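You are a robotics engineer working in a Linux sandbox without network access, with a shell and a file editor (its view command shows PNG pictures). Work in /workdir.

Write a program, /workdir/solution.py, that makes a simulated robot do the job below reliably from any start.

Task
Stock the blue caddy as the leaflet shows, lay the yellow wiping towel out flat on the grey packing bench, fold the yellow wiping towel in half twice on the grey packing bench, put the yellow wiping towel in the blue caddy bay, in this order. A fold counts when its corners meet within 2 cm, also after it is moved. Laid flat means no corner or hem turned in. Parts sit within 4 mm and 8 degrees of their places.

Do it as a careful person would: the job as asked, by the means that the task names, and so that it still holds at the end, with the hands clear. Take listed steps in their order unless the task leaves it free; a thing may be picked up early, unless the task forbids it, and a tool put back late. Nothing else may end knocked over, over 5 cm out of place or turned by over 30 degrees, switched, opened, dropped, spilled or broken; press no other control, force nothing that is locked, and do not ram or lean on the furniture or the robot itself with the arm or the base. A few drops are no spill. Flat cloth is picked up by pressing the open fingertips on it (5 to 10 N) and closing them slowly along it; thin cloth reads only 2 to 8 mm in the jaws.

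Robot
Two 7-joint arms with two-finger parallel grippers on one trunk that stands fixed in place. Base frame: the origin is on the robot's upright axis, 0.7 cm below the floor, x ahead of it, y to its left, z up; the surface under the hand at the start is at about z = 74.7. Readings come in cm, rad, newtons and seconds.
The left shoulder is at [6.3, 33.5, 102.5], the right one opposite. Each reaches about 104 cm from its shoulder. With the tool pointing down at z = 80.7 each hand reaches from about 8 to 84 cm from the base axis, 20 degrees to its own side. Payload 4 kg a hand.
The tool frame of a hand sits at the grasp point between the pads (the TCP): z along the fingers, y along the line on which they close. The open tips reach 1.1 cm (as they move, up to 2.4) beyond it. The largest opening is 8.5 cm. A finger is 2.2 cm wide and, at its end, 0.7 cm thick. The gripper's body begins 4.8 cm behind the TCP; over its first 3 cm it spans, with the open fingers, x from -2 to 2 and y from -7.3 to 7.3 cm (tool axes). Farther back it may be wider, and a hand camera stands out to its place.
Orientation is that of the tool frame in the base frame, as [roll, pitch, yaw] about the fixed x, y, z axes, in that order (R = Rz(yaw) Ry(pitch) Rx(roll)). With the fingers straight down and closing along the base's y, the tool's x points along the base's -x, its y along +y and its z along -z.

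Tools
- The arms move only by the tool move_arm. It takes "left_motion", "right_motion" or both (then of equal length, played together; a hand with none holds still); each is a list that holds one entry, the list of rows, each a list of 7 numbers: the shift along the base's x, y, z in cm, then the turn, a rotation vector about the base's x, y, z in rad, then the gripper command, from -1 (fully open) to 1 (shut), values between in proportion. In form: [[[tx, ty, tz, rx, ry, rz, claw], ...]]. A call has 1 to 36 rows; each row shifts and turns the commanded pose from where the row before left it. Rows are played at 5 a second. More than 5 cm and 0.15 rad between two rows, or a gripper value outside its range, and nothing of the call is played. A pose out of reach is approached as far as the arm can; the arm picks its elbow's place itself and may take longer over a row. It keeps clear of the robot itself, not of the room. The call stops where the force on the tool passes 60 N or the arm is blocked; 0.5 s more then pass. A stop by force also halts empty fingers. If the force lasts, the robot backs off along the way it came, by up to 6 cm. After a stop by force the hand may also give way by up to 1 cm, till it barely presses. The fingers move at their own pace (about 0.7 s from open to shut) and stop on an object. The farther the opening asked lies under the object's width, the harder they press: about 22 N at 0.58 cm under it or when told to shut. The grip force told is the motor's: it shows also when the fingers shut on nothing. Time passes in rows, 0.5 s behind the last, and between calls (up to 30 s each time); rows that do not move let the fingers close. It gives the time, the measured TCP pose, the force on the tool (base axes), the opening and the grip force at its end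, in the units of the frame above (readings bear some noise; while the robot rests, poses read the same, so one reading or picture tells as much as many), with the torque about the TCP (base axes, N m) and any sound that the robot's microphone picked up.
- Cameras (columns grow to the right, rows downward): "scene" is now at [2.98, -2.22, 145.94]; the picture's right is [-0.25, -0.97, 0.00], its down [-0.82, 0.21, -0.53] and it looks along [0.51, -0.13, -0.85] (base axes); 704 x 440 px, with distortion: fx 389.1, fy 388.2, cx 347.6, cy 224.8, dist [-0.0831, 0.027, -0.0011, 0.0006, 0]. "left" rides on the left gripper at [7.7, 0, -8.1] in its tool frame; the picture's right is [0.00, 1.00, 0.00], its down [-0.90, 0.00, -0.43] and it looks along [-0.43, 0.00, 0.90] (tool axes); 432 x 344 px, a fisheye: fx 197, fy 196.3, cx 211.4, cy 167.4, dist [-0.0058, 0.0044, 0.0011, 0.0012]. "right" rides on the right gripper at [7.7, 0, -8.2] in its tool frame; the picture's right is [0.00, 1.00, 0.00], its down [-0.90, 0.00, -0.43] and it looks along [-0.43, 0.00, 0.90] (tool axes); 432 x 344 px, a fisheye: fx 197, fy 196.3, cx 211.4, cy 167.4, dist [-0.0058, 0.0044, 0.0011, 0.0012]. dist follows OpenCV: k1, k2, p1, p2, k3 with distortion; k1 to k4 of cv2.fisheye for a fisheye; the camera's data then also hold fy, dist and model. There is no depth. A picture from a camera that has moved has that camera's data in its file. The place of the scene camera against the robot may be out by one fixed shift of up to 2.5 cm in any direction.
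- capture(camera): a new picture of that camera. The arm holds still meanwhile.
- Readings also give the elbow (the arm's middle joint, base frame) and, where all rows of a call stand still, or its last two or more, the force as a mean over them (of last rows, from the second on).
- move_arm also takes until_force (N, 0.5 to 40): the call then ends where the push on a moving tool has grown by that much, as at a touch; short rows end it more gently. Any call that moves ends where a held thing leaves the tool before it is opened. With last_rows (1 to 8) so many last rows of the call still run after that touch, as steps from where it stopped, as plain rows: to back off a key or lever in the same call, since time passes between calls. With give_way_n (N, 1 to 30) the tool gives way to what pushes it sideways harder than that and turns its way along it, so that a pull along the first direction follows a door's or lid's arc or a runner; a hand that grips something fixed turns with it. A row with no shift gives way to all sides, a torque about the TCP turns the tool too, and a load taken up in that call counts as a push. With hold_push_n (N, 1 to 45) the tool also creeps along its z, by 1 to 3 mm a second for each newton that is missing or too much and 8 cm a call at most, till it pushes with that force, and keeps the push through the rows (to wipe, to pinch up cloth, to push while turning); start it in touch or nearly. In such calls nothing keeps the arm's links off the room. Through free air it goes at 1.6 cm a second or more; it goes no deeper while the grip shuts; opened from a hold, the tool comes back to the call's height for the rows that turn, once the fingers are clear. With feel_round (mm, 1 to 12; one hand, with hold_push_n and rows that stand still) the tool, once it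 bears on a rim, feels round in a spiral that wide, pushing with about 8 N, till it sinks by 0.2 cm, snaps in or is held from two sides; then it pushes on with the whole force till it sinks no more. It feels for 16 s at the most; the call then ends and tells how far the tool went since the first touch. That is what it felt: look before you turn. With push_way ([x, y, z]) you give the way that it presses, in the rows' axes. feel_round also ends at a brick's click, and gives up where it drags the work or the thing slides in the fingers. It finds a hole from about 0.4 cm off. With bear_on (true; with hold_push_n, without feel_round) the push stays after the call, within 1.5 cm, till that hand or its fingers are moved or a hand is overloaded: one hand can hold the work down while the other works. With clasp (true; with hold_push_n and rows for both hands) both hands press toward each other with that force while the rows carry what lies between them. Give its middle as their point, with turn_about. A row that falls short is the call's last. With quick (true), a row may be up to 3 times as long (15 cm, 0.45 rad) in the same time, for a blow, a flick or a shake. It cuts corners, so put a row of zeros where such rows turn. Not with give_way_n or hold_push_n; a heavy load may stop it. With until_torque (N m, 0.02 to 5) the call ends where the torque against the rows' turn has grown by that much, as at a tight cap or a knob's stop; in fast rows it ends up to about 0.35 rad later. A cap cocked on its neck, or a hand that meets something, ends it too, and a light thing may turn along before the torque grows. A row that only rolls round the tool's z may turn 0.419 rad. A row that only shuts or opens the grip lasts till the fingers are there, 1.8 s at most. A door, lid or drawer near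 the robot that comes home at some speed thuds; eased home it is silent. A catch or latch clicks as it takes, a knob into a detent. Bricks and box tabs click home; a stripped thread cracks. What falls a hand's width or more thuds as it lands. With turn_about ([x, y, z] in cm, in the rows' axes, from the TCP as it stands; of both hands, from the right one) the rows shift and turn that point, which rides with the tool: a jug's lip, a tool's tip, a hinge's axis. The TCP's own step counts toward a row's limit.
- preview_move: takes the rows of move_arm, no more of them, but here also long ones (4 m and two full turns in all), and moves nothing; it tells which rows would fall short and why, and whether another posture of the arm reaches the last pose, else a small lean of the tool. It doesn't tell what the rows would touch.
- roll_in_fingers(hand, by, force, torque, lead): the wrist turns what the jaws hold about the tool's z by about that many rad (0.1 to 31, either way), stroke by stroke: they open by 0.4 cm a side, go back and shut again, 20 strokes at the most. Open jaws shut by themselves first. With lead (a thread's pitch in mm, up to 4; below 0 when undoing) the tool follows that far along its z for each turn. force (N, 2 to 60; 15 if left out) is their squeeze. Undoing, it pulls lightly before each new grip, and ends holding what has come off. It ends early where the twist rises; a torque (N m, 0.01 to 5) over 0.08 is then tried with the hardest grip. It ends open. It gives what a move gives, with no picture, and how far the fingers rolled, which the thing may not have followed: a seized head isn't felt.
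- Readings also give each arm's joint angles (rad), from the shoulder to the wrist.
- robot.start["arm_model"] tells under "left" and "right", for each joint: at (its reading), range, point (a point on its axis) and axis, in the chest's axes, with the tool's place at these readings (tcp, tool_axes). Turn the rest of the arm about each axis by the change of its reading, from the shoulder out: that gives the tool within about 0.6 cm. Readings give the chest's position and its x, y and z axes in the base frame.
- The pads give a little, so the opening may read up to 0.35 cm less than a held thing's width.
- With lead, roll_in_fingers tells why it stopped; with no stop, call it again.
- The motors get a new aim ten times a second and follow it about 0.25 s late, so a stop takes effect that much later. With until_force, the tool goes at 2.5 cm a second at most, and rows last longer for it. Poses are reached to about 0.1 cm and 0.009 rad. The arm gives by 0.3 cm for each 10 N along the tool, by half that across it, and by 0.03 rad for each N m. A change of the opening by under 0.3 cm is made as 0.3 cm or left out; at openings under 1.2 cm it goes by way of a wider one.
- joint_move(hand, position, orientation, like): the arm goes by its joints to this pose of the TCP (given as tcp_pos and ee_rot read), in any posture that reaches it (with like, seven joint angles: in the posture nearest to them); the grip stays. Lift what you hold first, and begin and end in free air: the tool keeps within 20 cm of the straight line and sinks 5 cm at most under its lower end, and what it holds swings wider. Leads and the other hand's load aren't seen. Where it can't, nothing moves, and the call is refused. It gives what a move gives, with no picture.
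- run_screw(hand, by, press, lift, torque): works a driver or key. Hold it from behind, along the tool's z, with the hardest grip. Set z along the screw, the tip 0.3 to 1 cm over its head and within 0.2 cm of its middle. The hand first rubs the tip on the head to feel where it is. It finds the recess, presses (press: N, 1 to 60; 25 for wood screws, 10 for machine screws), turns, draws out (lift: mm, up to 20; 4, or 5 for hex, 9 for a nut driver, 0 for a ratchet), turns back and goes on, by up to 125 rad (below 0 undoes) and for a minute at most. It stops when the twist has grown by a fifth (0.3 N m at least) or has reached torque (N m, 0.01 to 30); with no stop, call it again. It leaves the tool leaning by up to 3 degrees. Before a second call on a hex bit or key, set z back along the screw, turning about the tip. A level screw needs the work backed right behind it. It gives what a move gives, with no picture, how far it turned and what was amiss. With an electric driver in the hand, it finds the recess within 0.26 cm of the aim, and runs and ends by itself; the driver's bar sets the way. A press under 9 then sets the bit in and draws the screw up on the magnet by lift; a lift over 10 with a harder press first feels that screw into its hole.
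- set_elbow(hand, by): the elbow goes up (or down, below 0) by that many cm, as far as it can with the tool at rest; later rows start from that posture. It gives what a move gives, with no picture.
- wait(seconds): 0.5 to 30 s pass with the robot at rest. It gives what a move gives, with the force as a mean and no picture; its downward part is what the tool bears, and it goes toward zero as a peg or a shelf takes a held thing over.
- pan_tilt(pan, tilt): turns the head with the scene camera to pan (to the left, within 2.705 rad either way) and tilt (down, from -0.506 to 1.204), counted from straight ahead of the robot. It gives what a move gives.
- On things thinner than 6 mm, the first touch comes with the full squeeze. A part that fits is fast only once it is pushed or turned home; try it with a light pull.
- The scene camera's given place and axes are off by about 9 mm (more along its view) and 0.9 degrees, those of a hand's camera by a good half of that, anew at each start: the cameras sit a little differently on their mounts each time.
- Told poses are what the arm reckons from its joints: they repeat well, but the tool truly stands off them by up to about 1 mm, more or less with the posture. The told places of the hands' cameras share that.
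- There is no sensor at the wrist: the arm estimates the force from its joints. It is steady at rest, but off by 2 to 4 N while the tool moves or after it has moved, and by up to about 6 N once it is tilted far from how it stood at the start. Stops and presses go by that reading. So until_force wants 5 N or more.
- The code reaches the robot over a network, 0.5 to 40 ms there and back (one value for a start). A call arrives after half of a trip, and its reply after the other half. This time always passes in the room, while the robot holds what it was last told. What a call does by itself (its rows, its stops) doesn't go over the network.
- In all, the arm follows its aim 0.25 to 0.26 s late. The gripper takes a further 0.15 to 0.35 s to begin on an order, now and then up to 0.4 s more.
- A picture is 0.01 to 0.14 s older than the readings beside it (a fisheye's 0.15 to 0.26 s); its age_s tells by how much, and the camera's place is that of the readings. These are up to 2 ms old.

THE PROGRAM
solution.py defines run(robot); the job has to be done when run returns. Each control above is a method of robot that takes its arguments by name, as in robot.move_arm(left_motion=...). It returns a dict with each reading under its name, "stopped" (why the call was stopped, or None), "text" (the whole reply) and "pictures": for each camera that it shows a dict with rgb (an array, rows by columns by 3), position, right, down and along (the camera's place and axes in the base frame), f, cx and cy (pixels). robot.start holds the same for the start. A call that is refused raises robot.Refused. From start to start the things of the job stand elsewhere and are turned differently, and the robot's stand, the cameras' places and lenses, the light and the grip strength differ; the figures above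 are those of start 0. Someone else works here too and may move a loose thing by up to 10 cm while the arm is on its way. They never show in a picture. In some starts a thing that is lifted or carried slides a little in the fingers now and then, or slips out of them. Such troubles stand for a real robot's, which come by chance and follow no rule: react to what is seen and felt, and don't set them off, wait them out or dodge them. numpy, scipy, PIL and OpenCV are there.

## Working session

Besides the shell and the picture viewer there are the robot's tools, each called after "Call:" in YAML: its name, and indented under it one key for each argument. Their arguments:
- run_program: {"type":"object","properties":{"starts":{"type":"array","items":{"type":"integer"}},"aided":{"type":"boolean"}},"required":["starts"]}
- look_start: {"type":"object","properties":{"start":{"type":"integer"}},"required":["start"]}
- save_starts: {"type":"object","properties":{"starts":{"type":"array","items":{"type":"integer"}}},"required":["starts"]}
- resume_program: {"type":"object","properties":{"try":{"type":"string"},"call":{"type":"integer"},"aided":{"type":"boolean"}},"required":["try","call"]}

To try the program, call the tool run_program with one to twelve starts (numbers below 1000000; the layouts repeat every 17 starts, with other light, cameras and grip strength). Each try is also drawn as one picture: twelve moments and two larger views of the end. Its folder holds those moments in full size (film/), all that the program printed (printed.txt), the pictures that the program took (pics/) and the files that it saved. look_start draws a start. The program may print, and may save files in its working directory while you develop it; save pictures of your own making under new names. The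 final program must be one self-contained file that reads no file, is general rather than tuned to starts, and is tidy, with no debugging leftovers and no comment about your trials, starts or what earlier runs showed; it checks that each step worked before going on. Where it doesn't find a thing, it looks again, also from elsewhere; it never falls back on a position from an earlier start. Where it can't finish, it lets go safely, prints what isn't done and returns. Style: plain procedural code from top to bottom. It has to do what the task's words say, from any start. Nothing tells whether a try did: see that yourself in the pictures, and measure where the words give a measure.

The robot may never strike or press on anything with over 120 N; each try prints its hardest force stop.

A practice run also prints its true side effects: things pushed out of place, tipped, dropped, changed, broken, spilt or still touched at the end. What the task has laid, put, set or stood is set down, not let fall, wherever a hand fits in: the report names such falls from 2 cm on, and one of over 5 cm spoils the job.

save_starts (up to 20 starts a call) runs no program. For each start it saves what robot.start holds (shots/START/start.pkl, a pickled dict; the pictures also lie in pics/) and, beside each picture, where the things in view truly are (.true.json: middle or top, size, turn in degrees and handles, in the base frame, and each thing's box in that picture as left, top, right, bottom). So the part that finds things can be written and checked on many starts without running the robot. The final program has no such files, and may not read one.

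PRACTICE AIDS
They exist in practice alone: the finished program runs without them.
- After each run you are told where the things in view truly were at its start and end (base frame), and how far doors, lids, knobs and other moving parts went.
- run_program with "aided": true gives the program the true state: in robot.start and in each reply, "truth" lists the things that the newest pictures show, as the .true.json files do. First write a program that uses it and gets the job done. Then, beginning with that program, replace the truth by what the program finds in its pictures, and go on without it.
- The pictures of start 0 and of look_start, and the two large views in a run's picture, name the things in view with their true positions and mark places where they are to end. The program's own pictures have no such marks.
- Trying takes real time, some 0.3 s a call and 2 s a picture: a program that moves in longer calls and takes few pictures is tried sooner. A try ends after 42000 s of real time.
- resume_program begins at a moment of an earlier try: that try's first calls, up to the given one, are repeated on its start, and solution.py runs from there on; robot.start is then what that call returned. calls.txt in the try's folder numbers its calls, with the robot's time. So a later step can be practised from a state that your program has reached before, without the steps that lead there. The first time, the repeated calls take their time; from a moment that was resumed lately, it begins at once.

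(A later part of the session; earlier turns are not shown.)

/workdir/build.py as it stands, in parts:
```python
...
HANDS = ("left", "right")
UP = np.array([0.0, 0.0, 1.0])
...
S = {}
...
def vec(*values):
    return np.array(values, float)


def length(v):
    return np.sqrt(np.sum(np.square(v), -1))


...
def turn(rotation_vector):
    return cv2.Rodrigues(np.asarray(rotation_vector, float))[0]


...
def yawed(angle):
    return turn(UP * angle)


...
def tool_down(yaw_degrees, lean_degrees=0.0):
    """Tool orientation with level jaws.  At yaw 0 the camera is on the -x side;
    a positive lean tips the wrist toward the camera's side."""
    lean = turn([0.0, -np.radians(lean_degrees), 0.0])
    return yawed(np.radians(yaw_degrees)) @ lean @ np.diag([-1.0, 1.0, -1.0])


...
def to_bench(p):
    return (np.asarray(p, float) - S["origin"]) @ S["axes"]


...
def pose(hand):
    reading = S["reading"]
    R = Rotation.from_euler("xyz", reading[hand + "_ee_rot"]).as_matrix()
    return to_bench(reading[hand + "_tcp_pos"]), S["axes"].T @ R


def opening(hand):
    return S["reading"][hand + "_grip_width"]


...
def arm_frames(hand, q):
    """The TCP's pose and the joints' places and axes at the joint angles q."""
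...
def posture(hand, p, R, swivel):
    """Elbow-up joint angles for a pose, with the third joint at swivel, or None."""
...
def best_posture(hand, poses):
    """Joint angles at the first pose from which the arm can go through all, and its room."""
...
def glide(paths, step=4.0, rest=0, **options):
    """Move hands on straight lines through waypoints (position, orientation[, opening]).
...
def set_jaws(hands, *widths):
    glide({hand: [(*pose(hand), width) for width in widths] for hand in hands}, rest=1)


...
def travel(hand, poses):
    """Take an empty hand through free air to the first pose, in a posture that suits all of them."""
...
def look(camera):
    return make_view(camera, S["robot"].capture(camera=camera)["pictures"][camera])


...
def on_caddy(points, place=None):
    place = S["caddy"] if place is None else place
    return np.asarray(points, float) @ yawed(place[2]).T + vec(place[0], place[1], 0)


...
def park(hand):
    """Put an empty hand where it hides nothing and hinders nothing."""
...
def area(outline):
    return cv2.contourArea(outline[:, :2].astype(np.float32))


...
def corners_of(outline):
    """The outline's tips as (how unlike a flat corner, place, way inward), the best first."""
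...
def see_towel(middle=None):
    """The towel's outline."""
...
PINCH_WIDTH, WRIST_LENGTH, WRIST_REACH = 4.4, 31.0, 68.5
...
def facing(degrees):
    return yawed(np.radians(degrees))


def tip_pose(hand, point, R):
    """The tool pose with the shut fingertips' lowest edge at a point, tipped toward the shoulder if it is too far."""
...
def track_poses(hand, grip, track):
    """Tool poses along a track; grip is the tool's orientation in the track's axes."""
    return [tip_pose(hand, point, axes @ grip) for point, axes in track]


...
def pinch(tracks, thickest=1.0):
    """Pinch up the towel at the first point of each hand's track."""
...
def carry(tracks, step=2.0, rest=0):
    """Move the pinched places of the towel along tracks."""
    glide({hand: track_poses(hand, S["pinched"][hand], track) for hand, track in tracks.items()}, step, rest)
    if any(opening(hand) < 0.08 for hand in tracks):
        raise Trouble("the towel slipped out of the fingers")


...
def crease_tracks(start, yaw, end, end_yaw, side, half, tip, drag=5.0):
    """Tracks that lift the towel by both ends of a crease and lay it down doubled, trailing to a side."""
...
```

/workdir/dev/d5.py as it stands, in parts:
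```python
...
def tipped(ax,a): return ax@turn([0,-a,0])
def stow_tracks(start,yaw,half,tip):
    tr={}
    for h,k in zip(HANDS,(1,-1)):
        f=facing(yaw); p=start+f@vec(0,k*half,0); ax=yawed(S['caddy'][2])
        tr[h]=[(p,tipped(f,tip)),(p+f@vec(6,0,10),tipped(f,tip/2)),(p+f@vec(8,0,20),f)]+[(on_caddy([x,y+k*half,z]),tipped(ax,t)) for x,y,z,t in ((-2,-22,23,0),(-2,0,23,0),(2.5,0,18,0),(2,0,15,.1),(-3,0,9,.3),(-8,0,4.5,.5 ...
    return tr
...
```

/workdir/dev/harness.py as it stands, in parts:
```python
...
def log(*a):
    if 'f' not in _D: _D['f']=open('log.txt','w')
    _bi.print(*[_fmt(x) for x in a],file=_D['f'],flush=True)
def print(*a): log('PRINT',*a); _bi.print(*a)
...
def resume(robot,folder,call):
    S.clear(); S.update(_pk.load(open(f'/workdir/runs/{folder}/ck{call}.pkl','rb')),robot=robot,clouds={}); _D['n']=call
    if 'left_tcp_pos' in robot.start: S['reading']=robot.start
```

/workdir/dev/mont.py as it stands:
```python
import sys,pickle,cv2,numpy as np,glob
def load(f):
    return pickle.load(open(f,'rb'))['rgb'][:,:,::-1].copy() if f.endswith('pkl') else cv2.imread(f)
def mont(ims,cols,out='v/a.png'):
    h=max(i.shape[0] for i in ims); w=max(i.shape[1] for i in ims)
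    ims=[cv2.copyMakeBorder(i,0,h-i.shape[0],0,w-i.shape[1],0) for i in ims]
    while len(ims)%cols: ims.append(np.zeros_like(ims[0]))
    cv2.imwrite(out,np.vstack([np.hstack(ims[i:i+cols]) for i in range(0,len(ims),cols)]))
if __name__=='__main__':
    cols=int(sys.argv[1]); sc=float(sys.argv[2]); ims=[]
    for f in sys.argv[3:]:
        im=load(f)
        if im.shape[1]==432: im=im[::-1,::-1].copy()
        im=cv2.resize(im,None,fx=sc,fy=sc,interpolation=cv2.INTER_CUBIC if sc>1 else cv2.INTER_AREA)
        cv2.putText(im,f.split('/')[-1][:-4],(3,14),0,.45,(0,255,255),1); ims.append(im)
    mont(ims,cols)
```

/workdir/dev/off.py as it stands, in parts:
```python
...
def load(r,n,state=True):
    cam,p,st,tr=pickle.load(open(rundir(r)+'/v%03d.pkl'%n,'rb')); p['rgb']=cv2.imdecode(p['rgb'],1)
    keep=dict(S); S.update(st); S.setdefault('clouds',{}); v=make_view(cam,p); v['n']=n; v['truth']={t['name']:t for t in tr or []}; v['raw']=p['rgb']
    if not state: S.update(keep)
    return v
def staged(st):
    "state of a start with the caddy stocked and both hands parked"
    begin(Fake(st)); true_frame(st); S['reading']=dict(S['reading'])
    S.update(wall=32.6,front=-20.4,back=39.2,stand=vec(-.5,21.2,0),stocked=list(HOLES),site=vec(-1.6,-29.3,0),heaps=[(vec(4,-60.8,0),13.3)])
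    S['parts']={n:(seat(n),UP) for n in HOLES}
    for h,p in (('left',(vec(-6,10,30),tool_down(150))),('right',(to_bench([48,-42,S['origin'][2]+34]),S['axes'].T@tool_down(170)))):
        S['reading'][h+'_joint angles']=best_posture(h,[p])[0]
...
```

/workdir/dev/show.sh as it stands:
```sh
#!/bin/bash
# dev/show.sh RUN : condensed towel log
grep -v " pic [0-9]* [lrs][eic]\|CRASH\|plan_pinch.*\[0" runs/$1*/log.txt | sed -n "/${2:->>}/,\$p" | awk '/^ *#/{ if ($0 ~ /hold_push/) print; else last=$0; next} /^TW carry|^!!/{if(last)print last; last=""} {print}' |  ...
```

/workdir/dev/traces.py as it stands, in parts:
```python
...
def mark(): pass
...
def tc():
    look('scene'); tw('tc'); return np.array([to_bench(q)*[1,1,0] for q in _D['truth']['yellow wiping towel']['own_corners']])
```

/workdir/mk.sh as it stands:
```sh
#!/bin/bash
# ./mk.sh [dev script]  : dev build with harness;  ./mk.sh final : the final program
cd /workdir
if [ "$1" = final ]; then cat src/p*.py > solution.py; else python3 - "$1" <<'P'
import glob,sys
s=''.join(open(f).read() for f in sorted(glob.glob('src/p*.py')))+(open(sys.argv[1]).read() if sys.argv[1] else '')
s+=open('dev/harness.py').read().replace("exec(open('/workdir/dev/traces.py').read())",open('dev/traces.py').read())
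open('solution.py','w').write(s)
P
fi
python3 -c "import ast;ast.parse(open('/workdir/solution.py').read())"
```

View /workdir/v/a.png

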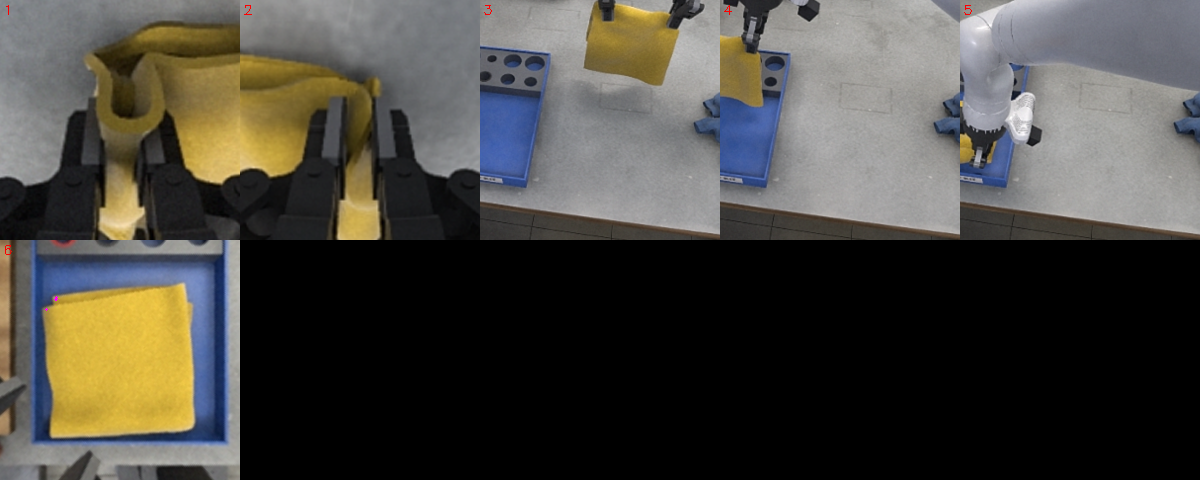

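```bash
cd /workdir && cat > t2.py <<'E'
exec(open('dev/off.py').read()); exec(open('dev/d5.py').read())
g={'left':tool_down(270,8),'right':tool_down(90,8)}
for st in (16,3,14,13,10):
    staged(st)
    for x,y in ((-11.5,0),(-3,-28),(3,-28)):
        print(st,x,y,[[round(float(best_posture(h,track_poses(h,g[h],[(vec(x,y+k*5.6,2.5),tipped(np.eye(3),t))]))[1]),1) for t in (0,.2,.4,.6,.8)] for h,k in zip(HANDS,(1,-1))])
staged(16)
for x in (-12,-16,-20,-24):
    q=posture('left',vec(x,5,4),tool_down(270),0); J=arm_frames('left',q)[2]; print(q,length(J[5]-J[1]))
E
python3 t2.py
```

```text
16 -11.5 0 [[5.0, 1.0, -3.6, -9.0, -inf], [12.0, 7.6, 8.2, 3.1, -2.0]]
16 -3 -28 [[10.6, 4.7, 5.9, 5.3, 6.6], [8.9, 4.6, 7.1, 3.0, -0.1]]
16 3 -28 [[12.9, 6.7, 5.9, 8.8, 10.1], [11.4, 4.5, -inf, 5.2, 3.7]]
3 -11.5 0 [[7.3, 4.1, 0.6, -4.1, -8.4], [8.3, 5.3, 5.6, 2.1, -2.8]]
3 -3 -28 [[12.7, 7.2, 5.9, 8.7, 3.8], [5.0, 3.4, -1.2, -5.4, -8.3]]
3 3 -28 [[9.2, 9.5, 7.6, 7.8, 8.2], [7.3, 6.5, 2.8, -1.5, -4.8]]
14 -11.5 0 [[0.1, -5.2, -11.7, -inf, -inf], [11.2, 6.9, 2.7, -3.0, -8.0]]
14 -3 -28 [[7.4, 7.5, 6.9, 6.2, 1.5], [8.3, 4.2, 6.0, 2.0, -1.1]]
14 3 -28 [[9.5, 5.0, 6.2, 6.0, 6.7], [10.8, 6.2, 7.0, 5.5, 2.7]]
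13 -11.5 0 [[4.5, 0.3, -4.0, -7.8, -10.3], [5.0, 4.7, 4.6, -1.0, -6.0]]
13 -3 -28 [[6.2, 6.1, 2.7, -1.2, -3.9], [11.8, 7.3, 6.5, 8.2, 8.2]]
13 3 -28 [[8.6, 4.3, 6.7, 2.6, -0.4], [8.0, 9.7, 8.2, 7.0, 7.8]]
10 -11.5 0 [[4.9, 0.3, -4.8, -10.3, -inf], [4.8, 4.9, 4.9, 5.5, 1.4]]
10 -3 -28 [[8.3, 8.2, 4.7, 3.9, 1.4], [4.1, 4.0, 8.1, 8.1, 5.1]]
10 3 -28 [[10.7, 4.1, 5.3, 5.4, 4.1], [4.2, 4.2, 4.1, 5.1, 8.1]]
[ 0.19  0.55  0.    2.23  0.    0.36 -1.78] 33.64728505566999
[ 0.22  0.51  0.    2.35  0.    0.28 -1.81] 29.871888510996502
[ 0.26  0.48  0.    2.47  0.    0.19 -1.85] 26.110900576764415
[ 0.31  0.46  0.    2.59  0.    0.09 -1.9 ] 22.434127334810984
```

```bash
cd /workdir && sed -i 's/(2,0,15,.1),(-3,0,9,.3),(-8,0,4.5,.5),(-11.5,0,2.5,.5)/(2,0,15,0),(-3,0,9,0),(-8,0,4.5,0),(-11.5,0,2.7,0)/' dev/d5.py && ./mk.sh dev/d5.py && cat > t2.py <<'E'
exec(open('dev/off.py').read()); exec(open('dev/d5.py').read())
load('030',16); tr=stow_tracks(vec(1.3,-28.2,1.85),0,5.6,.7); g={'left':tool_down(270,8),'right':tool_down(90,8)}
for h in HANDS:
    P=track_poses(h,g[h],tr[h]); print(best_posture(h,[(P[0][0]+vec(-4,0,12),P[0][1])]+P))
E
python3 t2.py
```

```text
(array([ 1.74,  0.77,  1.2 ,  2.13,  1.66, -0.27,  2.09]), np.float64(2.4191067927191483))
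(array([ 0.33,  0.38, -0.4 ,  2.38,  2.13,  0.5 ,  2.08]), np.float64(0.8277039630963001))
```

Call:
resume_program:
  try: "030_start16"
  call: 236
  aided: true

```text
start 16: the program ran to its end; ended at 569 s after 2 calls; force stops 0; side effects: none; picture: runs/033_start16/film.png
truly, at the start (base frame, cm): soda wash bottle middle [81.4, 35.7, 79.7], turned -110.0 degrees; top-up water bottle middle [61.7, 39.7, 81.2], turned -89.0 degrees; terminal grease tub middle [53.6, 47.2, 77.2], turned -89.0 degrees; bulb hydrometer middle [53.7, 39.6, 81.7], turned -89.0 degrees; spare fuse tube middle [31.7, 38.8, 77.3], turned 103.0 degrees; plus post adapter middle [45.7, 39.5, 76.9], turned -89.0 degrees; minus post adapter middle [35.4, 51.6, 76.4], turned 9.0 degrees; terminal brush middle [62.2, 46.8, 78.8], turned 139.0 degrees; yellow wiping towel middle [51.3, -4.2, 75.9], its own corners [[49.7, -8.0, 74.3], [41.2, -3.1, 74.3], [47.7, 4.4, 76.2], [60.5, -15.9, 74.3]], 30% lying open; grey packing bench top [70.4, -15.1, 74.0], turned -89.0 degrees; blue caddy bay top [45.0, 21.8, 74.5], turned -89.0 degrees; supplies stand middle [49.7, 43.3, 74.9], turned -89.0 degrees; blue call-out caddy middle [50.5, 21.8, 75.8], turned -89.0 degrees; blue work t-shirt middle [52.3, -36.6, 78.1], its own corners (two of the hem, then the upper outer ends) [[56.5, -23.0, 74.1], [54.2, -36.6, 74.1], [44.6, -28.1, 74.2], [60.1, -29.6, 74.1]], the middle of its top edge [51.7, -50.6, 74.9], 13% lying open
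truly, at the end (base frame, cm): soda wash bottle middle [81.4, 35.7, 79.7], turned -110.0 degrees; top-up water bottle middle [61.7, 39.7, 81.2], turned -89.0 degrees; terminal grease tub middle [53.6, 47.2, 77.2], turned -89.0 degrees; bulb hydrometer middle [53.7, 39.6, 81.7], turned -89.0 degrees; spare fuse tube middle [31.7, 38.8, 77.3], turned 103.0 degrees; plus post adapter middle [45.7, 39.5, 76.9], turned -89.0 degrees; minus post adapter middle [35.4, 51.6, 76.4], turned 9.0 degrees; terminal brush middle [62.2, 46.8, 78.8], turned 139.0 degrees; yellow wiping towel middle [57.7, -5.8, 75.4], its own corners [[64.5, 2.2, 74.3], [65.7, 2.9, 75.3], [66.2, 1.6, 75.3], [65.4, 1.4, 74.8]], 27% lying open; grey packing bench top [70.4, -15.1, 74.0], turned -89.0 degrees; blue caddy bay top [45.0, 21.8, 74.5], turned -89.0 degrees; blue work t-shirt middle [52.3, -36.6, 78.1], its own corners (two of the hem, then the upper outer ends) [[54.6, -22.2, 74.1], [54.2, -36.6, 74.1], [44.6, -28.1, 74.2], [60.1, -29.6, 74.1]], the middle of its top edge [51.7, -50.6, 74.9], 13% lying open; supplies stand middle [49.7, 43.3, 74.9], turned -89.0 degrees; blue call-out caddy middle [50.5, 21.8, 75.8], turned -89.0 degrees
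CRASH Trouble('joint_move was refused: it found no way there; nothing moved')
```

```bash
cd /workdir && C=6 W=220 python3 dev/pv.py 033 && dev/show.sh 033 '#' | head -70
```

```text
Traceback (most recent call last):
  File "/workdir/dev/pv.py", line 20, in <module>
    mont(ims,min(len(ims),int(os.environ.get('C',5))))
    ~~~~^^^^^^^^^^^^^^^^^^^^^^^^^^^^^^^^^^^^^^^^^^^^^^
  File "/workdir/dev/mont.py", line 5, in mont
    h=max(i.shape[0] for i in ims); w=max(i.shape[1] for i in ims)
ValueError: max() iterable argument is empty
```

View /workdir/v/a.png

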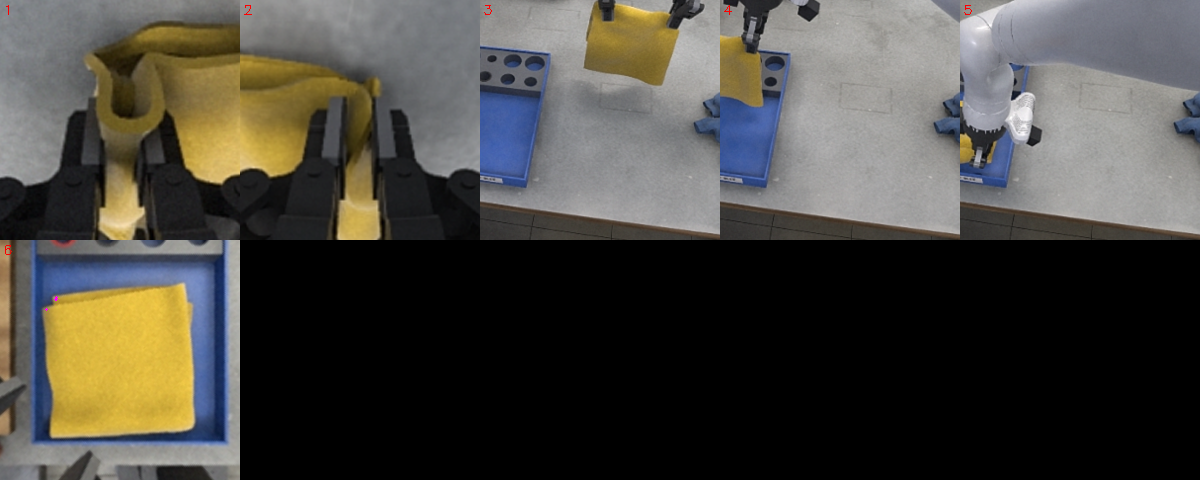

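```bash
cd /workdir
cat > dev/d5.py <<'E'
def let_go(w=2.6):
    set_jaws(HANDS,w)
    glide({h:[(pose(h)[0]+5*UP,pose(h)[1])] for h in HANDS},step=1.0)
    glide({h:[tip_pose(h,pose(h)[0]*[1,1,0]+19*UP,pose(h)[1])] for h in HANDS}); S['pinched'].clear()
def stow_tracks(start,yaw,half):
    tr={}
    for h,k in zip(HANDS,(1,-1)):
        f=facing(yaw); p=start+f@vec(0,k*half,0); ax=yawed(S['caddy'][2])
        tr[h]=[(p,f),(p+f@vec(6,0,10),f),(p+f@vec(8,0,20),f)]+[(on_caddy([x,y+k*half,z]),ax) for x,y,z in ((-2,-22,23),(-2,0,23),(2.5,0,18),(2,0,15),(-3,0,9),(-8,0,4.5),(-11.5,0,2.3))]
    return tr
def dev_run(robot):
    global PINCH_WIDTH
    resume(robot,'030_start16',208); PINCH_WIDTH=6
    tr=crease_tracks(vec(-2.05+.6,-28.1,0),0,vec(-5,-28,0),0,1,6,0)
    pinch(tr,2); g=dict(S['pinched']); carry({h:tr[h][1:5] for h in HANDS},rest=4); carry({h:tr[h][5:] for h in HANDS},step=1.5); let_go()
    park('right'); o=see_towel(); log(area(o),corners_of(o)); mark()
    tr=stow_tracks(vec(-5,-28,1.7),0,6)
    P={h:track_poses(h,g[h],tr[h]) for h in HANDS}
    for h in HANDS:
        set_jaws([h],4.6); p,R=P[h][0]; travel(h,[(p+vec(-1,0,12),R)]+P[h])
    glide({h:[(P[h][0][0]+vec(-1,0,4),P[h][0][1])] for h in HANDS},step=2,rest=1); S['pinched']=g
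    look('left'); look('right')
    glide({h:[(P[h][0][0]+vec(-1,0,0),P[h][0][1])] for h in HANDS},step=1,rest=1); look('left'); look('right')
    glide({h:[(P[h][0][0]+vec(-max(w-1,0)/3.6,0,0),P[h][0][1],w) for w in (4,3.4,2.8,2.2,1.6,1,0,0,0)] for h in HANDS},rest=2); look('left'); look('right'); tc()
    carry({h:tr[h][1:3] for h in HANDS},rest=2); carry({h:tr[h][3:6] for h in HANDS},rest=4); carry({h:tr[h][6:] for h in HANDS},step=1.5); let_go(2.8)
    park('right'); o=see_towel(vec(-5,0,0)); log(area(o),corners_of(o)); mark()
E
./mk.sh dev/d5.py
```

```text
(no output)
```

Call:
resume_program:
  try: "030_start16"
  call: 208
  aided: true

```text
start 16: the program ran to its end; ended at 605 s after 52 calls; force stops 0; side effects: none; picture: runs/034_start16/film.png
truly, at the start (base frame, cm): soda wash bottle middle [81.4, 35.7, 79.7], turned -110.0 degrees; top-up water bottle middle [61.7, 39.7, 81.2], turned -89.0 degrees; terminal grease tub middle [53.6, 47.2, 77.2], turned -89.0 degrees; bulb hydrometer middle [53.7, 39.6, 81.7], turned -89.0 degrees; spare fuse tube middle [31.7, 38.8, 77.3], turned 103.0 degrees; plus post adapter middle [45.7, 39.5, 76.9], turned -89.0 degrees; minus post adapter middle [35.4, 51.6, 76.4], turned 9.0 degrees; terminal brush middle [62.2, 46.8, 78.8], turned 139.0 degrees; yellow wiping towel middle [51.3, -4.2, 75.9], its own corners [[49.7, -8.0, 74.3], [41.2, -3.1, 74.3], [47.7, 4.4, 76.2], [60.5, -15.9, 74.3]], 30% lying open; grey packing bench top [70.4, -15.1, 74.0], turned -89.0 degrees; blue caddy bay top [45.0, 21.8, 74.5], turned -89.0 degrees; supplies stand middle [49.7, 43.3, 74.9], turned -89.0 degrees; blue call-out caddy middle [50.5, 21.8, 75.8], turned -89.0 degrees; blue work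 t-shirt middle [52.3, -36.6, 78.1], its own corners (two of the hem, then the upper outer ends) [[56.5, -23.0, 74.1], [54.2, -36.6, 74.1], [44.6, -28.1, 74.2], [60.1, -29.6, 74.1]], the middle of its top edge [51.7, -50.6, 74.9], 13% lying open
truly, at the end (base frame, cm): soda wash bottle middle [81.4, 35.7, 79.7], turned -110.0 degrees; top-up water bottle middle [61.7, 39.7, 81.2], turned -89.0 degrees; terminal grease tub middle [53.6, 47.2, 77.2], turned -89.0 degrees; bulb hydrometer middle [53.7, 39.6, 81.7], turned -89.0 degrees; spare fuse tube middle [31.7, 38.8, 77.3], turned 103.0 degrees; plus post adapter middle [45.7, 39.5, 76.9], turned -89.0 degrees; minus post adapter middle [35.4, 51.6, 76.4], turned 9.0 degrees; terminal brush middle [62.2, 46.8, 78.8], turned 139.0 degrees; yellow wiping towel middle [45.4, 21.1, 75.9], its own corners [[50.4, 29.7, 74.8], [52.5, 30.0, 75.0], [50.3, 22.6, 74.7], [49.7, 22.6, 74.9]], 28% lying open; grey packing bench top [70.4, -15.1, 74.0], turned -89.0 degrees; blue caddy bay top [45.0, 21.8, 74.5], turned -89.0 degrees; blue work t-shirt middle [52.3, -36.6, 78.1], its own corners (two of the hem, then the upper outer ends) [[54.6, -22.2, 74.1], [54.2, -36.6, 74.1], [44.6, -28.1, 74.2], [60.1, -29.6, 74.1]], the middle of its top edge [51.7, -50.6, 74.9], 13% lying open; supplies stand middle [49.7, 43.3, 74.9], turned -89.0 degrees; blue call-out caddy middle [50.5, 21.8, 75.8], turned -89.0 degrees
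```

```bash
cd /workdir && rm v/a.png; C=6 W=220 python3 dev/pv.py 034 && dev/show.sh 034 '#' | head -70
```

```text
#215 t514 l [ 1.47 -21.87 3.12] R(-90,8,-0) F [-6 0 8] w 1.08 {hold_push_n:7}
#218 t524 r [ 1.44 -34.19 3.1 ] R(90,8,0) F [-5 3 8] w 0.84 {hold_push_n:7}
#221 t530 l [ 15.15 -21.62 18.01] R(-90,9,2) F [-4 -2 1] w 0.84 r [ 15.43 -34.51 17.78] R(90,8,0) F [ 0 2 -1] w 0.84 
TW carry pic 3 (13.4 -19.9 0.8) (17.5 -18.3 2.7) (15.9 -19.5 0.6) (14.1 -20.4 0.3) open 0.09 top 17.63
#223 t536 l [ -4.98 -21.67 4.39] R(-90,8,0) F [1 0 2] w 0.81 r [ -5.01 -34.38 4.37] R(90,8,-0) F [4 1 2] w 0.87 
TW carry pic 4 (6.7 -19.7 0.3) (8.1 -18.6 0.7) (9.7 -19.7 0.7) (9.5 -20.9 0.3) open 0.25 top 4.23
TW see pic 6 (7.1 -19.8 0.3) (8.6 -18.7 0.8) (10.0 -19.9 0.7) (9.8 -21.1 0.3) open 0.28 top 3.43
300.63 ((5.12 [ 10.38 -35.42 0. ] [-0.79 0.62 0. ]) (5.81 [ -6.98 -19. 0. ] [ 0.63 -0.77 0. ]) (26.30 [ 10.13 -20.33 0. ] [-0.86 -0.51 0. ]) (30.41 [ -6.2 -35.6 0. ] [0.5
>> mark at call 232
= mark -> None [0.0s]
TW tc pic 13 (7.1 -19.9 0.3) (8.1 -18.8 0.9) (10.1 -20.2 0.7) (9.8 -21.4 0.3) open 0.25 top 3.73
#247 t576 l [ 2.91 -21.72 24.16] R(-90,8,0) F [-2 0 0] w 0.39 r [ 2.84 -34.44 24.04] R(90,8,0) F [ 0 1 -3] w 0.75 
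TW carry pic 14 (1.6 -20.0 5.4) (3.9 -19.4 8.1) (2.8 -25.6 2.0) (1.5 -25.9 2.1) open 0.08 top 23.33
#249 t582 l [ 2.49 6.28 20.49] R(-90,8,-0) F [-4 -1 2] w 0.39 r [ 2.4 -6.43 20.52] R(-270,10,-1) F [-1 0 0] w 0.75 
TW carry pic 15 (0.4 7.9 1.8) (2.3 8.5 4.4) (-0.2 0.8 0.8) (-0.9 0.6 1.4) open 0.09 top 19.83
#251 t588 l [-11.48 6.34 4.86] R(-90,8,0) F [-3 -1 2] w 0.39 r [-11.28 -6.23 5.04] R(90,8,-1) F [4 0 2] w 0.81 
TW carry pic 16 (0.0 7.9 0.8) (2.0 8.1 1.0) (-0.2 0.8 0.7) (-0.9 0.8 0.9) open 0.25 top 4.43
TW see pic 18 (0.0 7.9 0.8) (2.1 8.2 1.0) (-0.2 0.8 0.7) (-0.8 0.8 0.9) open 0.28 top 4.73
289.54 ((5.98 [-14.34 9.26 0. ] [ 0.7 -0.71 0. ]) (10.86 [ 2.62 -9.18 0. ] [-0.57 0.82 0. ]) (14.80 [-13. -6.56 0. ] [0.75 0.66 0. ]) (22.92 [2.26 7.7 0. ] [-0.73 -0.68 0
>> mark at call 260
= mark -> None [0.0s]
```

View /workdir/v/a.png

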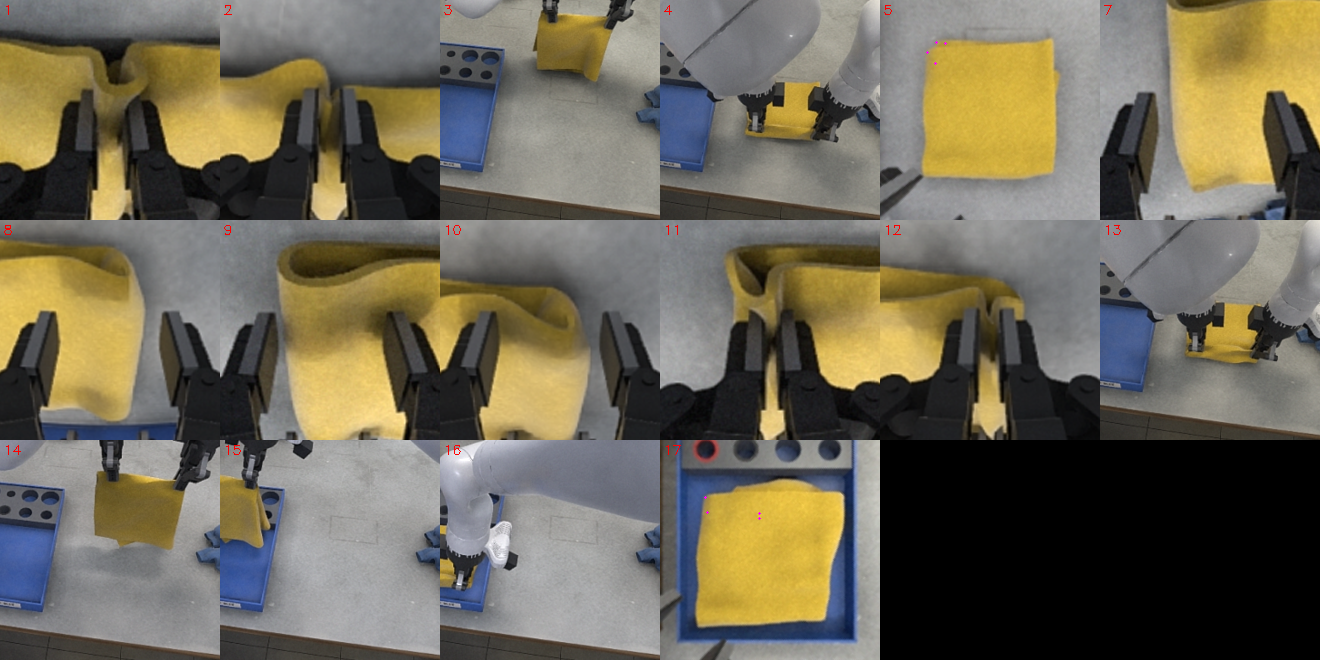

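```bash
cd /workdir && cat > dev/tt.py <<'E'
# python3 dev/tt.py RUN first last : true corners and fingertips at each picture
exec(open('/workdir/dev/off.py').read())
for n in range(int(sys.argv[2]),int(sys.argv[3])+1):
    v=load(sys.argv[1],n); t=v['truth'].get('yellow wiping towel')
    if t: print(n,v['camera'][0],' '.join('(%.1f %.1f %.1f)'%tuple(to_bench(q)) for q in t['own_corners']),*['| %.1f %.1f %.1f w%.2f'%(*(pose(h)[0]+2.38*pose(h)[1][:,2]),opening(h)) for h in HANDS if h in S['pinched']])
E
python3 dev/tt.py 030 9 14; python3 dev/tt.py 034 1 4; python3 dev/tt.py 031 1 3; grep "#2[12]" runs/034*/log.txt | cut -c1-200 | head -14; python3 - <<'E'
exec(open('/workdir/dev/off.py').read())
print(load('034',4)['truth']['yellow wiping towel'])
E
```

```text
9 s (-19.0 -19.8 0.6) (14.8 -19.9 0.3) (14.8 -21.0 0.3) (-18.8 -21.4 0.3)
10 l (-12.6 -18.1 0.8) (14.0 -19.3 0.3) (14.0 -20.4 0.3) (-12.3 -18.8 0.3) | 0.8 -21.9 1.1 w0.93 | 0.8 -33.3 0.8 w0.81
11 r (-12.6 -18.1 0.8) (14.0 -19.3 0.3) (14.0 -20.4 0.3) (-12.3 -18.8 0.3) | 0.8 -21.9 1.1 w0.93 | 0.8 -33.3 0.8 w0.81
12 s (-3.5 -19.1 4.2) (-0.0 -19.6 4.2) (-0.8 -20.3 3.7) (-2.8 -20.1 3.6) | -2.1 -21.9 17.9 w0.93 | -1.9 -33.6 17.9 w0.81
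13 s (19.8 -19.9 1.8) (24.9 -19.8 2.9) (22.9 -20.6 1.9) (20.7 -20.5 1.8) | 21.2 -22.1 15.9 w0.93 | 21.2 -33.8 16.0 w0.81
14 s (13.8 -19.8 0.3) (14.9 -19.1 1.3) (15.4 -20.4 1.3) (14.5 -20.6 0.8) | 1.1 -22.1 1.8 w0.87 | 0.9 -33.9 1.9 w0.72
1 l (-13.7 -19.2 0.8) (14.9 -19.5 0.3) (15.2 -20.7 0.3) (-13.7 -20.1 0.3) | 1.5 -22.2 0.9 w0.99 | 1.4 -33.8 0.7 w0.84
2 r (-13.7 -19.2 0.8) (14.9 -19.5 0.3) (15.2 -20.7 0.3) (-13.7 -20.1 0.3) | 1.5 -22.2 0.9 w0.99 | 1.4 -33.8 0.7 w0.84
3 s (13.4 -19.9 0.8) (17.5 -18.3 2.7) (15.9 -19.5 0.6) (14.1 -20.4 0.3) | 15.2 -22.0 15.7 w0.84 | 15.4 -34.2 15.4 w0.84
4 s (6.7 -19.7 0.3) (8.1 -18.6 0.7) (9.7 -19.7 0.7) (9.5 -20.9 0.3) | -5.0 -22.0 2.0 w0.81 | -5.0 -34.0 2.0 w0.87
1 l (14.1 -19.5 0.3) (14.7 -18.7 1.3) (15.7 -20.0 1.3) (14.9 -20.3 0.8) | 3.0 -22.8 1.6 w1.08 | 3.0 -33.7 1.3 w0.96
2 r (14.1 -19.5 0.3) (14.7 -18.7 1.3) (15.7 -20.0 1.3) (14.9 -20.3 0.8) | 3.0 -22.8 1.6 w1.08 | 3.0 -33.7 1.3 w0.96
3 s (9.2 -19.2 7.8) (14.2 -18.9 10.9) (11.0 -19.4 8.7) (9.8 -19.3 8.1) | 9.3 -22.5 21.9 w0.99 | 9.3 -33.9 21.8 w0.81
#210 move_ t499 l [ -1.46 -21.81 16.56] R(-90,8,-0) F [-2 0 1] w 6.00 q3 0.90 ey -13.88 
#211 move_ t501 r [ -3.34 -63.78 33.97] R(-191,-0,0) F [ 0 0 -2] w 5.97 q3 -0.02 ey -57.54 
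#212 move_ t504 r [ -1.54 -34.41 16.46] R(90,8,0) F [ 0 -1 0] w 5.97 q3 0.10 ey -46.55 
#213 move_ t506 l [ -1.45 -21.77 5.53] R(-90,8,-0) F [-2 0 1] w 5.97 q3 0.78 ey -16.32 
#214 move_ t510 l [ -1.41 -21.85 2.73] R(-90,8,-0) F [-4 -1 4] w 6.00 q3 0.76 ey -17.25 {until_force:6}
#215 move_ t514 l [ 1.47 -21.87 3.12] R(-90,8,-0) F [-6 0 8] w 1.08 q3 0.76 ey -16.87 {hold_push_n:7}
#216 move_ t516 r [ -1.44 -34.46 5.52] R(90,8,0) F [0 0 0] w 5.97 q3 0.07 ey -44.71 
#217 move_ t520 r [ -1.39 -34.42 2.54] R(90,8,0) F [0 0 2] w 5.97 q3 0.05 ey -44.35 {until_force:6}
#218 move_ t524 r [ 1.44 -34.19 3.1 ] R(90,8,0) F [-5 3 8] w 0.84 q3 0.07 ey -44.17 {hold_push_n:7}
#219 pic 1 left
#220 pic 2 right
#221 move_ t530 l [ 15.15 -21.62 18.01] R(-90,9,2) F [-4 -2 1] w 0.84 q3 0.82 ey -11.27 r [ 15.43 -34.51 17.78] R(90,8,0) F [ 0 2 -1] w 0.84 q3 0.16 ey -44.80 
#222 pic 3 scene
#223 move_ t536 l [ -4.98 -21.67 4.39] R(-90,8,0) F [1 0 2] w 0.81 q3 0.77 ey -16.81 r [ -5.01 -34.38 4.37] R(90,8,-0) F [4 1 2] w 0.87 q3 0.07 ey -44.21 
{'name': 'yellow wiping towel', 'centre': [51.6, -5.5, 75.3], 'corners': [[44.4, 2.8, 75.0], [45.9, -14.1, 77.5], [60.5, -12.7, 75.4], [60.4, 2.2, 74.7]], 'top_z': 78.2, 'own_corners': [[57.4, 2.2, 74.3], [58.8, 3.3, 74.7], [60.4, 2.2, 74.7], [60.3, 1.0, 74.3]], 'lies_open': 0.25}
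```

```bash
cd /workdir
cat > dev/d5.py <<'E'
def let_go(w=2.6):
    hs=list(S['pinched']); set_jaws(hs,w)
    glide({h:[(pose(h)[0]+5*UP,pose(h)[1])] for h in hs},step=1.0)
    glide({h:[tip_pose(h,pose(h)[0]*[1,1,0]+19*UP,pose(h)[1])] for h in hs}); S['pinched'].clear()
def cycle(start,end,offs,tip):
    tr={}
    for h,y in offs.items():
        T=lambda a: turn([0,a*tip,0]); p=start+vec(0,y,0); e=end+vec(0,y,0)
        tr[h]=[(p,T(0)),(p+vec(2,0,10),T(.3)),(e+vec(17,0,20),T(1))]+[(e+vec(x,0,z),T(a)) for x,z,a in ((16.5,17.5,1),(13.5,14,1),(8.5,8.5,.7),(3.5,4,.3),(0,1.8,0))]
    pinch(tr,3); carry({h:tr[h][1:3] for h in tr},rest=4); carry({h:tr[h][3:] for h in tr},step=1.5); let_go(3.4)
    park('right'); o=see_towel(); log(area(o),corners_of(o)); mark(); return o
def dev_run(robot):
    global PINCH_WIDTH
    resume(robot,'030_start16',236); PINCH_WIDTH=6
    o=cycle(vec(3.2,-28.2,0),vec(-16,-24,0),{'left':5.6,'right':-5.6},.6)
    o=cycle(vec(np.percentile(o[:,0],10)+3.2,o[:,1].mean()+1,0),vec(-16,-22,0),{'left':0},.6)
E
./mk.sh dev/d5.py
```

```text
(no output)
```

Call:
resume_program:
  try: "030_start16"
  call: 236
  aided: true

```text
start 16: the program ran to its end; ended at 663 s after 42 calls; force stops 0; side effects: none; picture: runs/035_start16/film.png
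truly, at the start (base frame, cm): soda wash bottle middle [81.4, 35.7, 79.7], turned -110.0 degrees; top-up water bottle middle [61.7, 39.7, 81.2], turned -89.0 degrees; terminal grease tub middle [53.6, 47.2, 77.2], turned -89.0 degrees; bulb hydrometer middle [53.7, 39.6, 81.7], turned -89.0 degrees; spare fuse tube middle [31.7, 38.8, 77.3], turned 103.0 degrees; plus post adapter middle [45.7, 39.5, 76.9], turned -89.0 degrees; minus post adapter middle [35.4, 51.6, 76.4], turned 9.0 degrees; terminal brush middle [62.2, 46.8, 78.8], turned 139.0 degrees; yellow wiping towel middle [51.3, -4.2, 75.9], its own corners [[49.7, -8.0, 74.3], [41.2, -3.1, 74.3], [47.7, 4.4, 76.2], [60.5, -15.9, 74.3]], 30% lying open; grey packing bench top [70.4, -15.1, 74.0], turned -89.0 degrees; blue caddy bay top [45.0, 21.8, 74.5], turned -89.0 degrees; supplies stand middle [49.7, 43.3, 74.9], turned -89.0 degrees; blue call-out caddy middle [50.5, 21.8, 75.8], turned -89.0 degrees; blue work t-shirt middle [52.3, -36.6, 78.1], its own corners (two of the hem, then the upper outer ends) [[56.5, -23.0, 74.1], [54.2, -36.6, 74.1], [44.6, -28.1, 74.2], [60.1, -29.6, 74.1]], the middle of its top edge [51.7, -50.6, 74.9], 13% lying open
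truly, at the end (base frame, cm): soda wash bottle middle [81.4, 35.7, 79.7], turned -110.0 degrees; top-up water bottle middle [61.7, 39.7, 81.2], turned -89.0 degrees; terminal grease tub middle [53.6, 47.2, 77.2], turned -89.0 degrees; bulb hydrometer middle [53.7, 39.6, 81.7], turned -89.0 degrees; spare fuse tube middle [31.7, 38.8, 77.3], turned 103.0 degrees; plus post adapter middle [45.7, 39.5, 76.9], turned -89.0 degrees; minus post adapter middle [35.4, 51.6, 76.4], turned 9.0 degrees; terminal brush middle [62.2, 46.8, 78.8], turned 139.0 degrees; yellow wiping towel middle [43.2, -2.2, 76.4], its own corners [[46.5, 3.8, 76.1], [51.4, 2.4, 77.8], [48.4, 2.9, 74.6], [47.3, 2.4, 74.3]], 23% lying open; grey packing bench top [70.4, -15.1, 74.0], turned -89.0 degrees; blue caddy bay top [45.0, 21.8, 74.5], turned -89.0 degrees; blue work t-shirt middle [52.3, -36.6, 78.1], its own corners (two of the hem, then the upper outer ends) [[54.6, -22.2, 74.1], [54.2, -36.6, 74.1], [44.6, -28.1, 74.2], [60.1, -29.6, 74.1]], the middle of its top edge [51.7, -50.6, 74.9], 13% lying open; supplies stand middle [49.7, 43.3, 74.9], turned -89.0 degrees; blue call-out caddy middle [50.5, 21.8, 75.8], turned -89.0 degrees
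```

```bash
cd /workdir && rm v/a.png; C=6 W=220 python3 dev/pv.py 035 && dev/show.sh 035 '#' | head -70
```

```text
#243 t589 l [ 3.05 -22.39 3.77] R(-90,8,0) F [-4 0 7] w 1.08 {hold_push_n:7}
#246 t598 r [ 3.08 -33.97 3.62] R(90,8,-0) F [-4 1 7] w 0.87 {hold_push_n:7}
#249 t603 l [ 2.17 -17.86 22.1 ] R(-93,14,-27) F [-1 -4 0] w 0.99 r [ 2.2 -30.21 21.85] R(-268,11,28) F [ 2 3 -1] w 0.75 
TW carry pic 3 (-1.4 -15.4 6.0) (4.0 -15.0 8.2) (0.3 -15.2 6.4) (-0.6 -15.5 6.1) open 0.09 top 22.23
#251 t609 l [-15.92 -18.05 4.5 ] R(-90,8,-0) F [ 0 -1 4] w 0.99 r [-15.84 -29.91 4.58] R(90,8,-0) F [4 0 5] w 0.72 
TW carry pic 4 (-6.3 -15.2 0.3) (-4.8 -13.9 1.6) (-5.4 -14.8 1.4) (-5.7 -15.4 0.8) open 0.22 top 4.93
TW see pic 6 (-5.6 -15.4 0.3) (-4.0 -14.1 1.6) (-4.6 -15.0 1.4) (-5.0 -15.6 0.8) open 0.26 top 5.63
269.24 ((3.37 [ -2.44 -30.61 0. ] [-0.78 0.63 0. ]) (3.40 [ -4.4 -14.2 0. ] [-0.6 -0.8 0. ]) (9.60 [-20. -31.2 0. ] [0.7 0.71 0. ]) (12.83 [-17.57 -15.38 0. ] [ 0.67 -0.7
>> mark at call 260
= mark -> None [0.0s]
#265 t640 l [-17.01 -22.66 3.61] R(90,-0,-0) F [-6 1 7] w 0.81 {hold_push_n:7}
#267 t645 l [ 1.98 -21.56 22.09] R(85,-11,21) F [-3 2 1] w 0.45 
TW carry pic 8 (-1.0 -17.4 3.3) (5.0 -19.2 3.7) (-1.6 -18.6 0.3) (-3.5 -19.4 0.3) open 0.11 top 21.93
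#269 t651 l [-15.92 -22.1 4.33] R(-270,0,-0) F [0 0 1] w 0.39 
TW carry pic 9 (-4.6 -17.9 2.0) (-0.1 -19.0 4.2) (-2.5 -18.9 0.6) (-3.4 -19.4 0.3) open 0.22 top 6.73
TW see pic 11 (-4.2 -17.9 2.1) (0.7 -19.4 3.8) (-2.3 -18.9 0.6) (-3.4 -19.4 0.3) open 0.23 top 6.03
227.53 ((4.18 [-10.62 -15.89 0. ] [-0.9 -0.43 0. ]) (5.22 [ -9.97 -16.05 0. ] [ 0.59 -0.81 0. ]) (7.93 [ -2.76 -33.92 0. ] [-0.3 0.95 0. ]) (12.76 [ 1.4 -18.21 0. ] [-0.8
>> mark at call 278
= mark -> None [0.0s]
```

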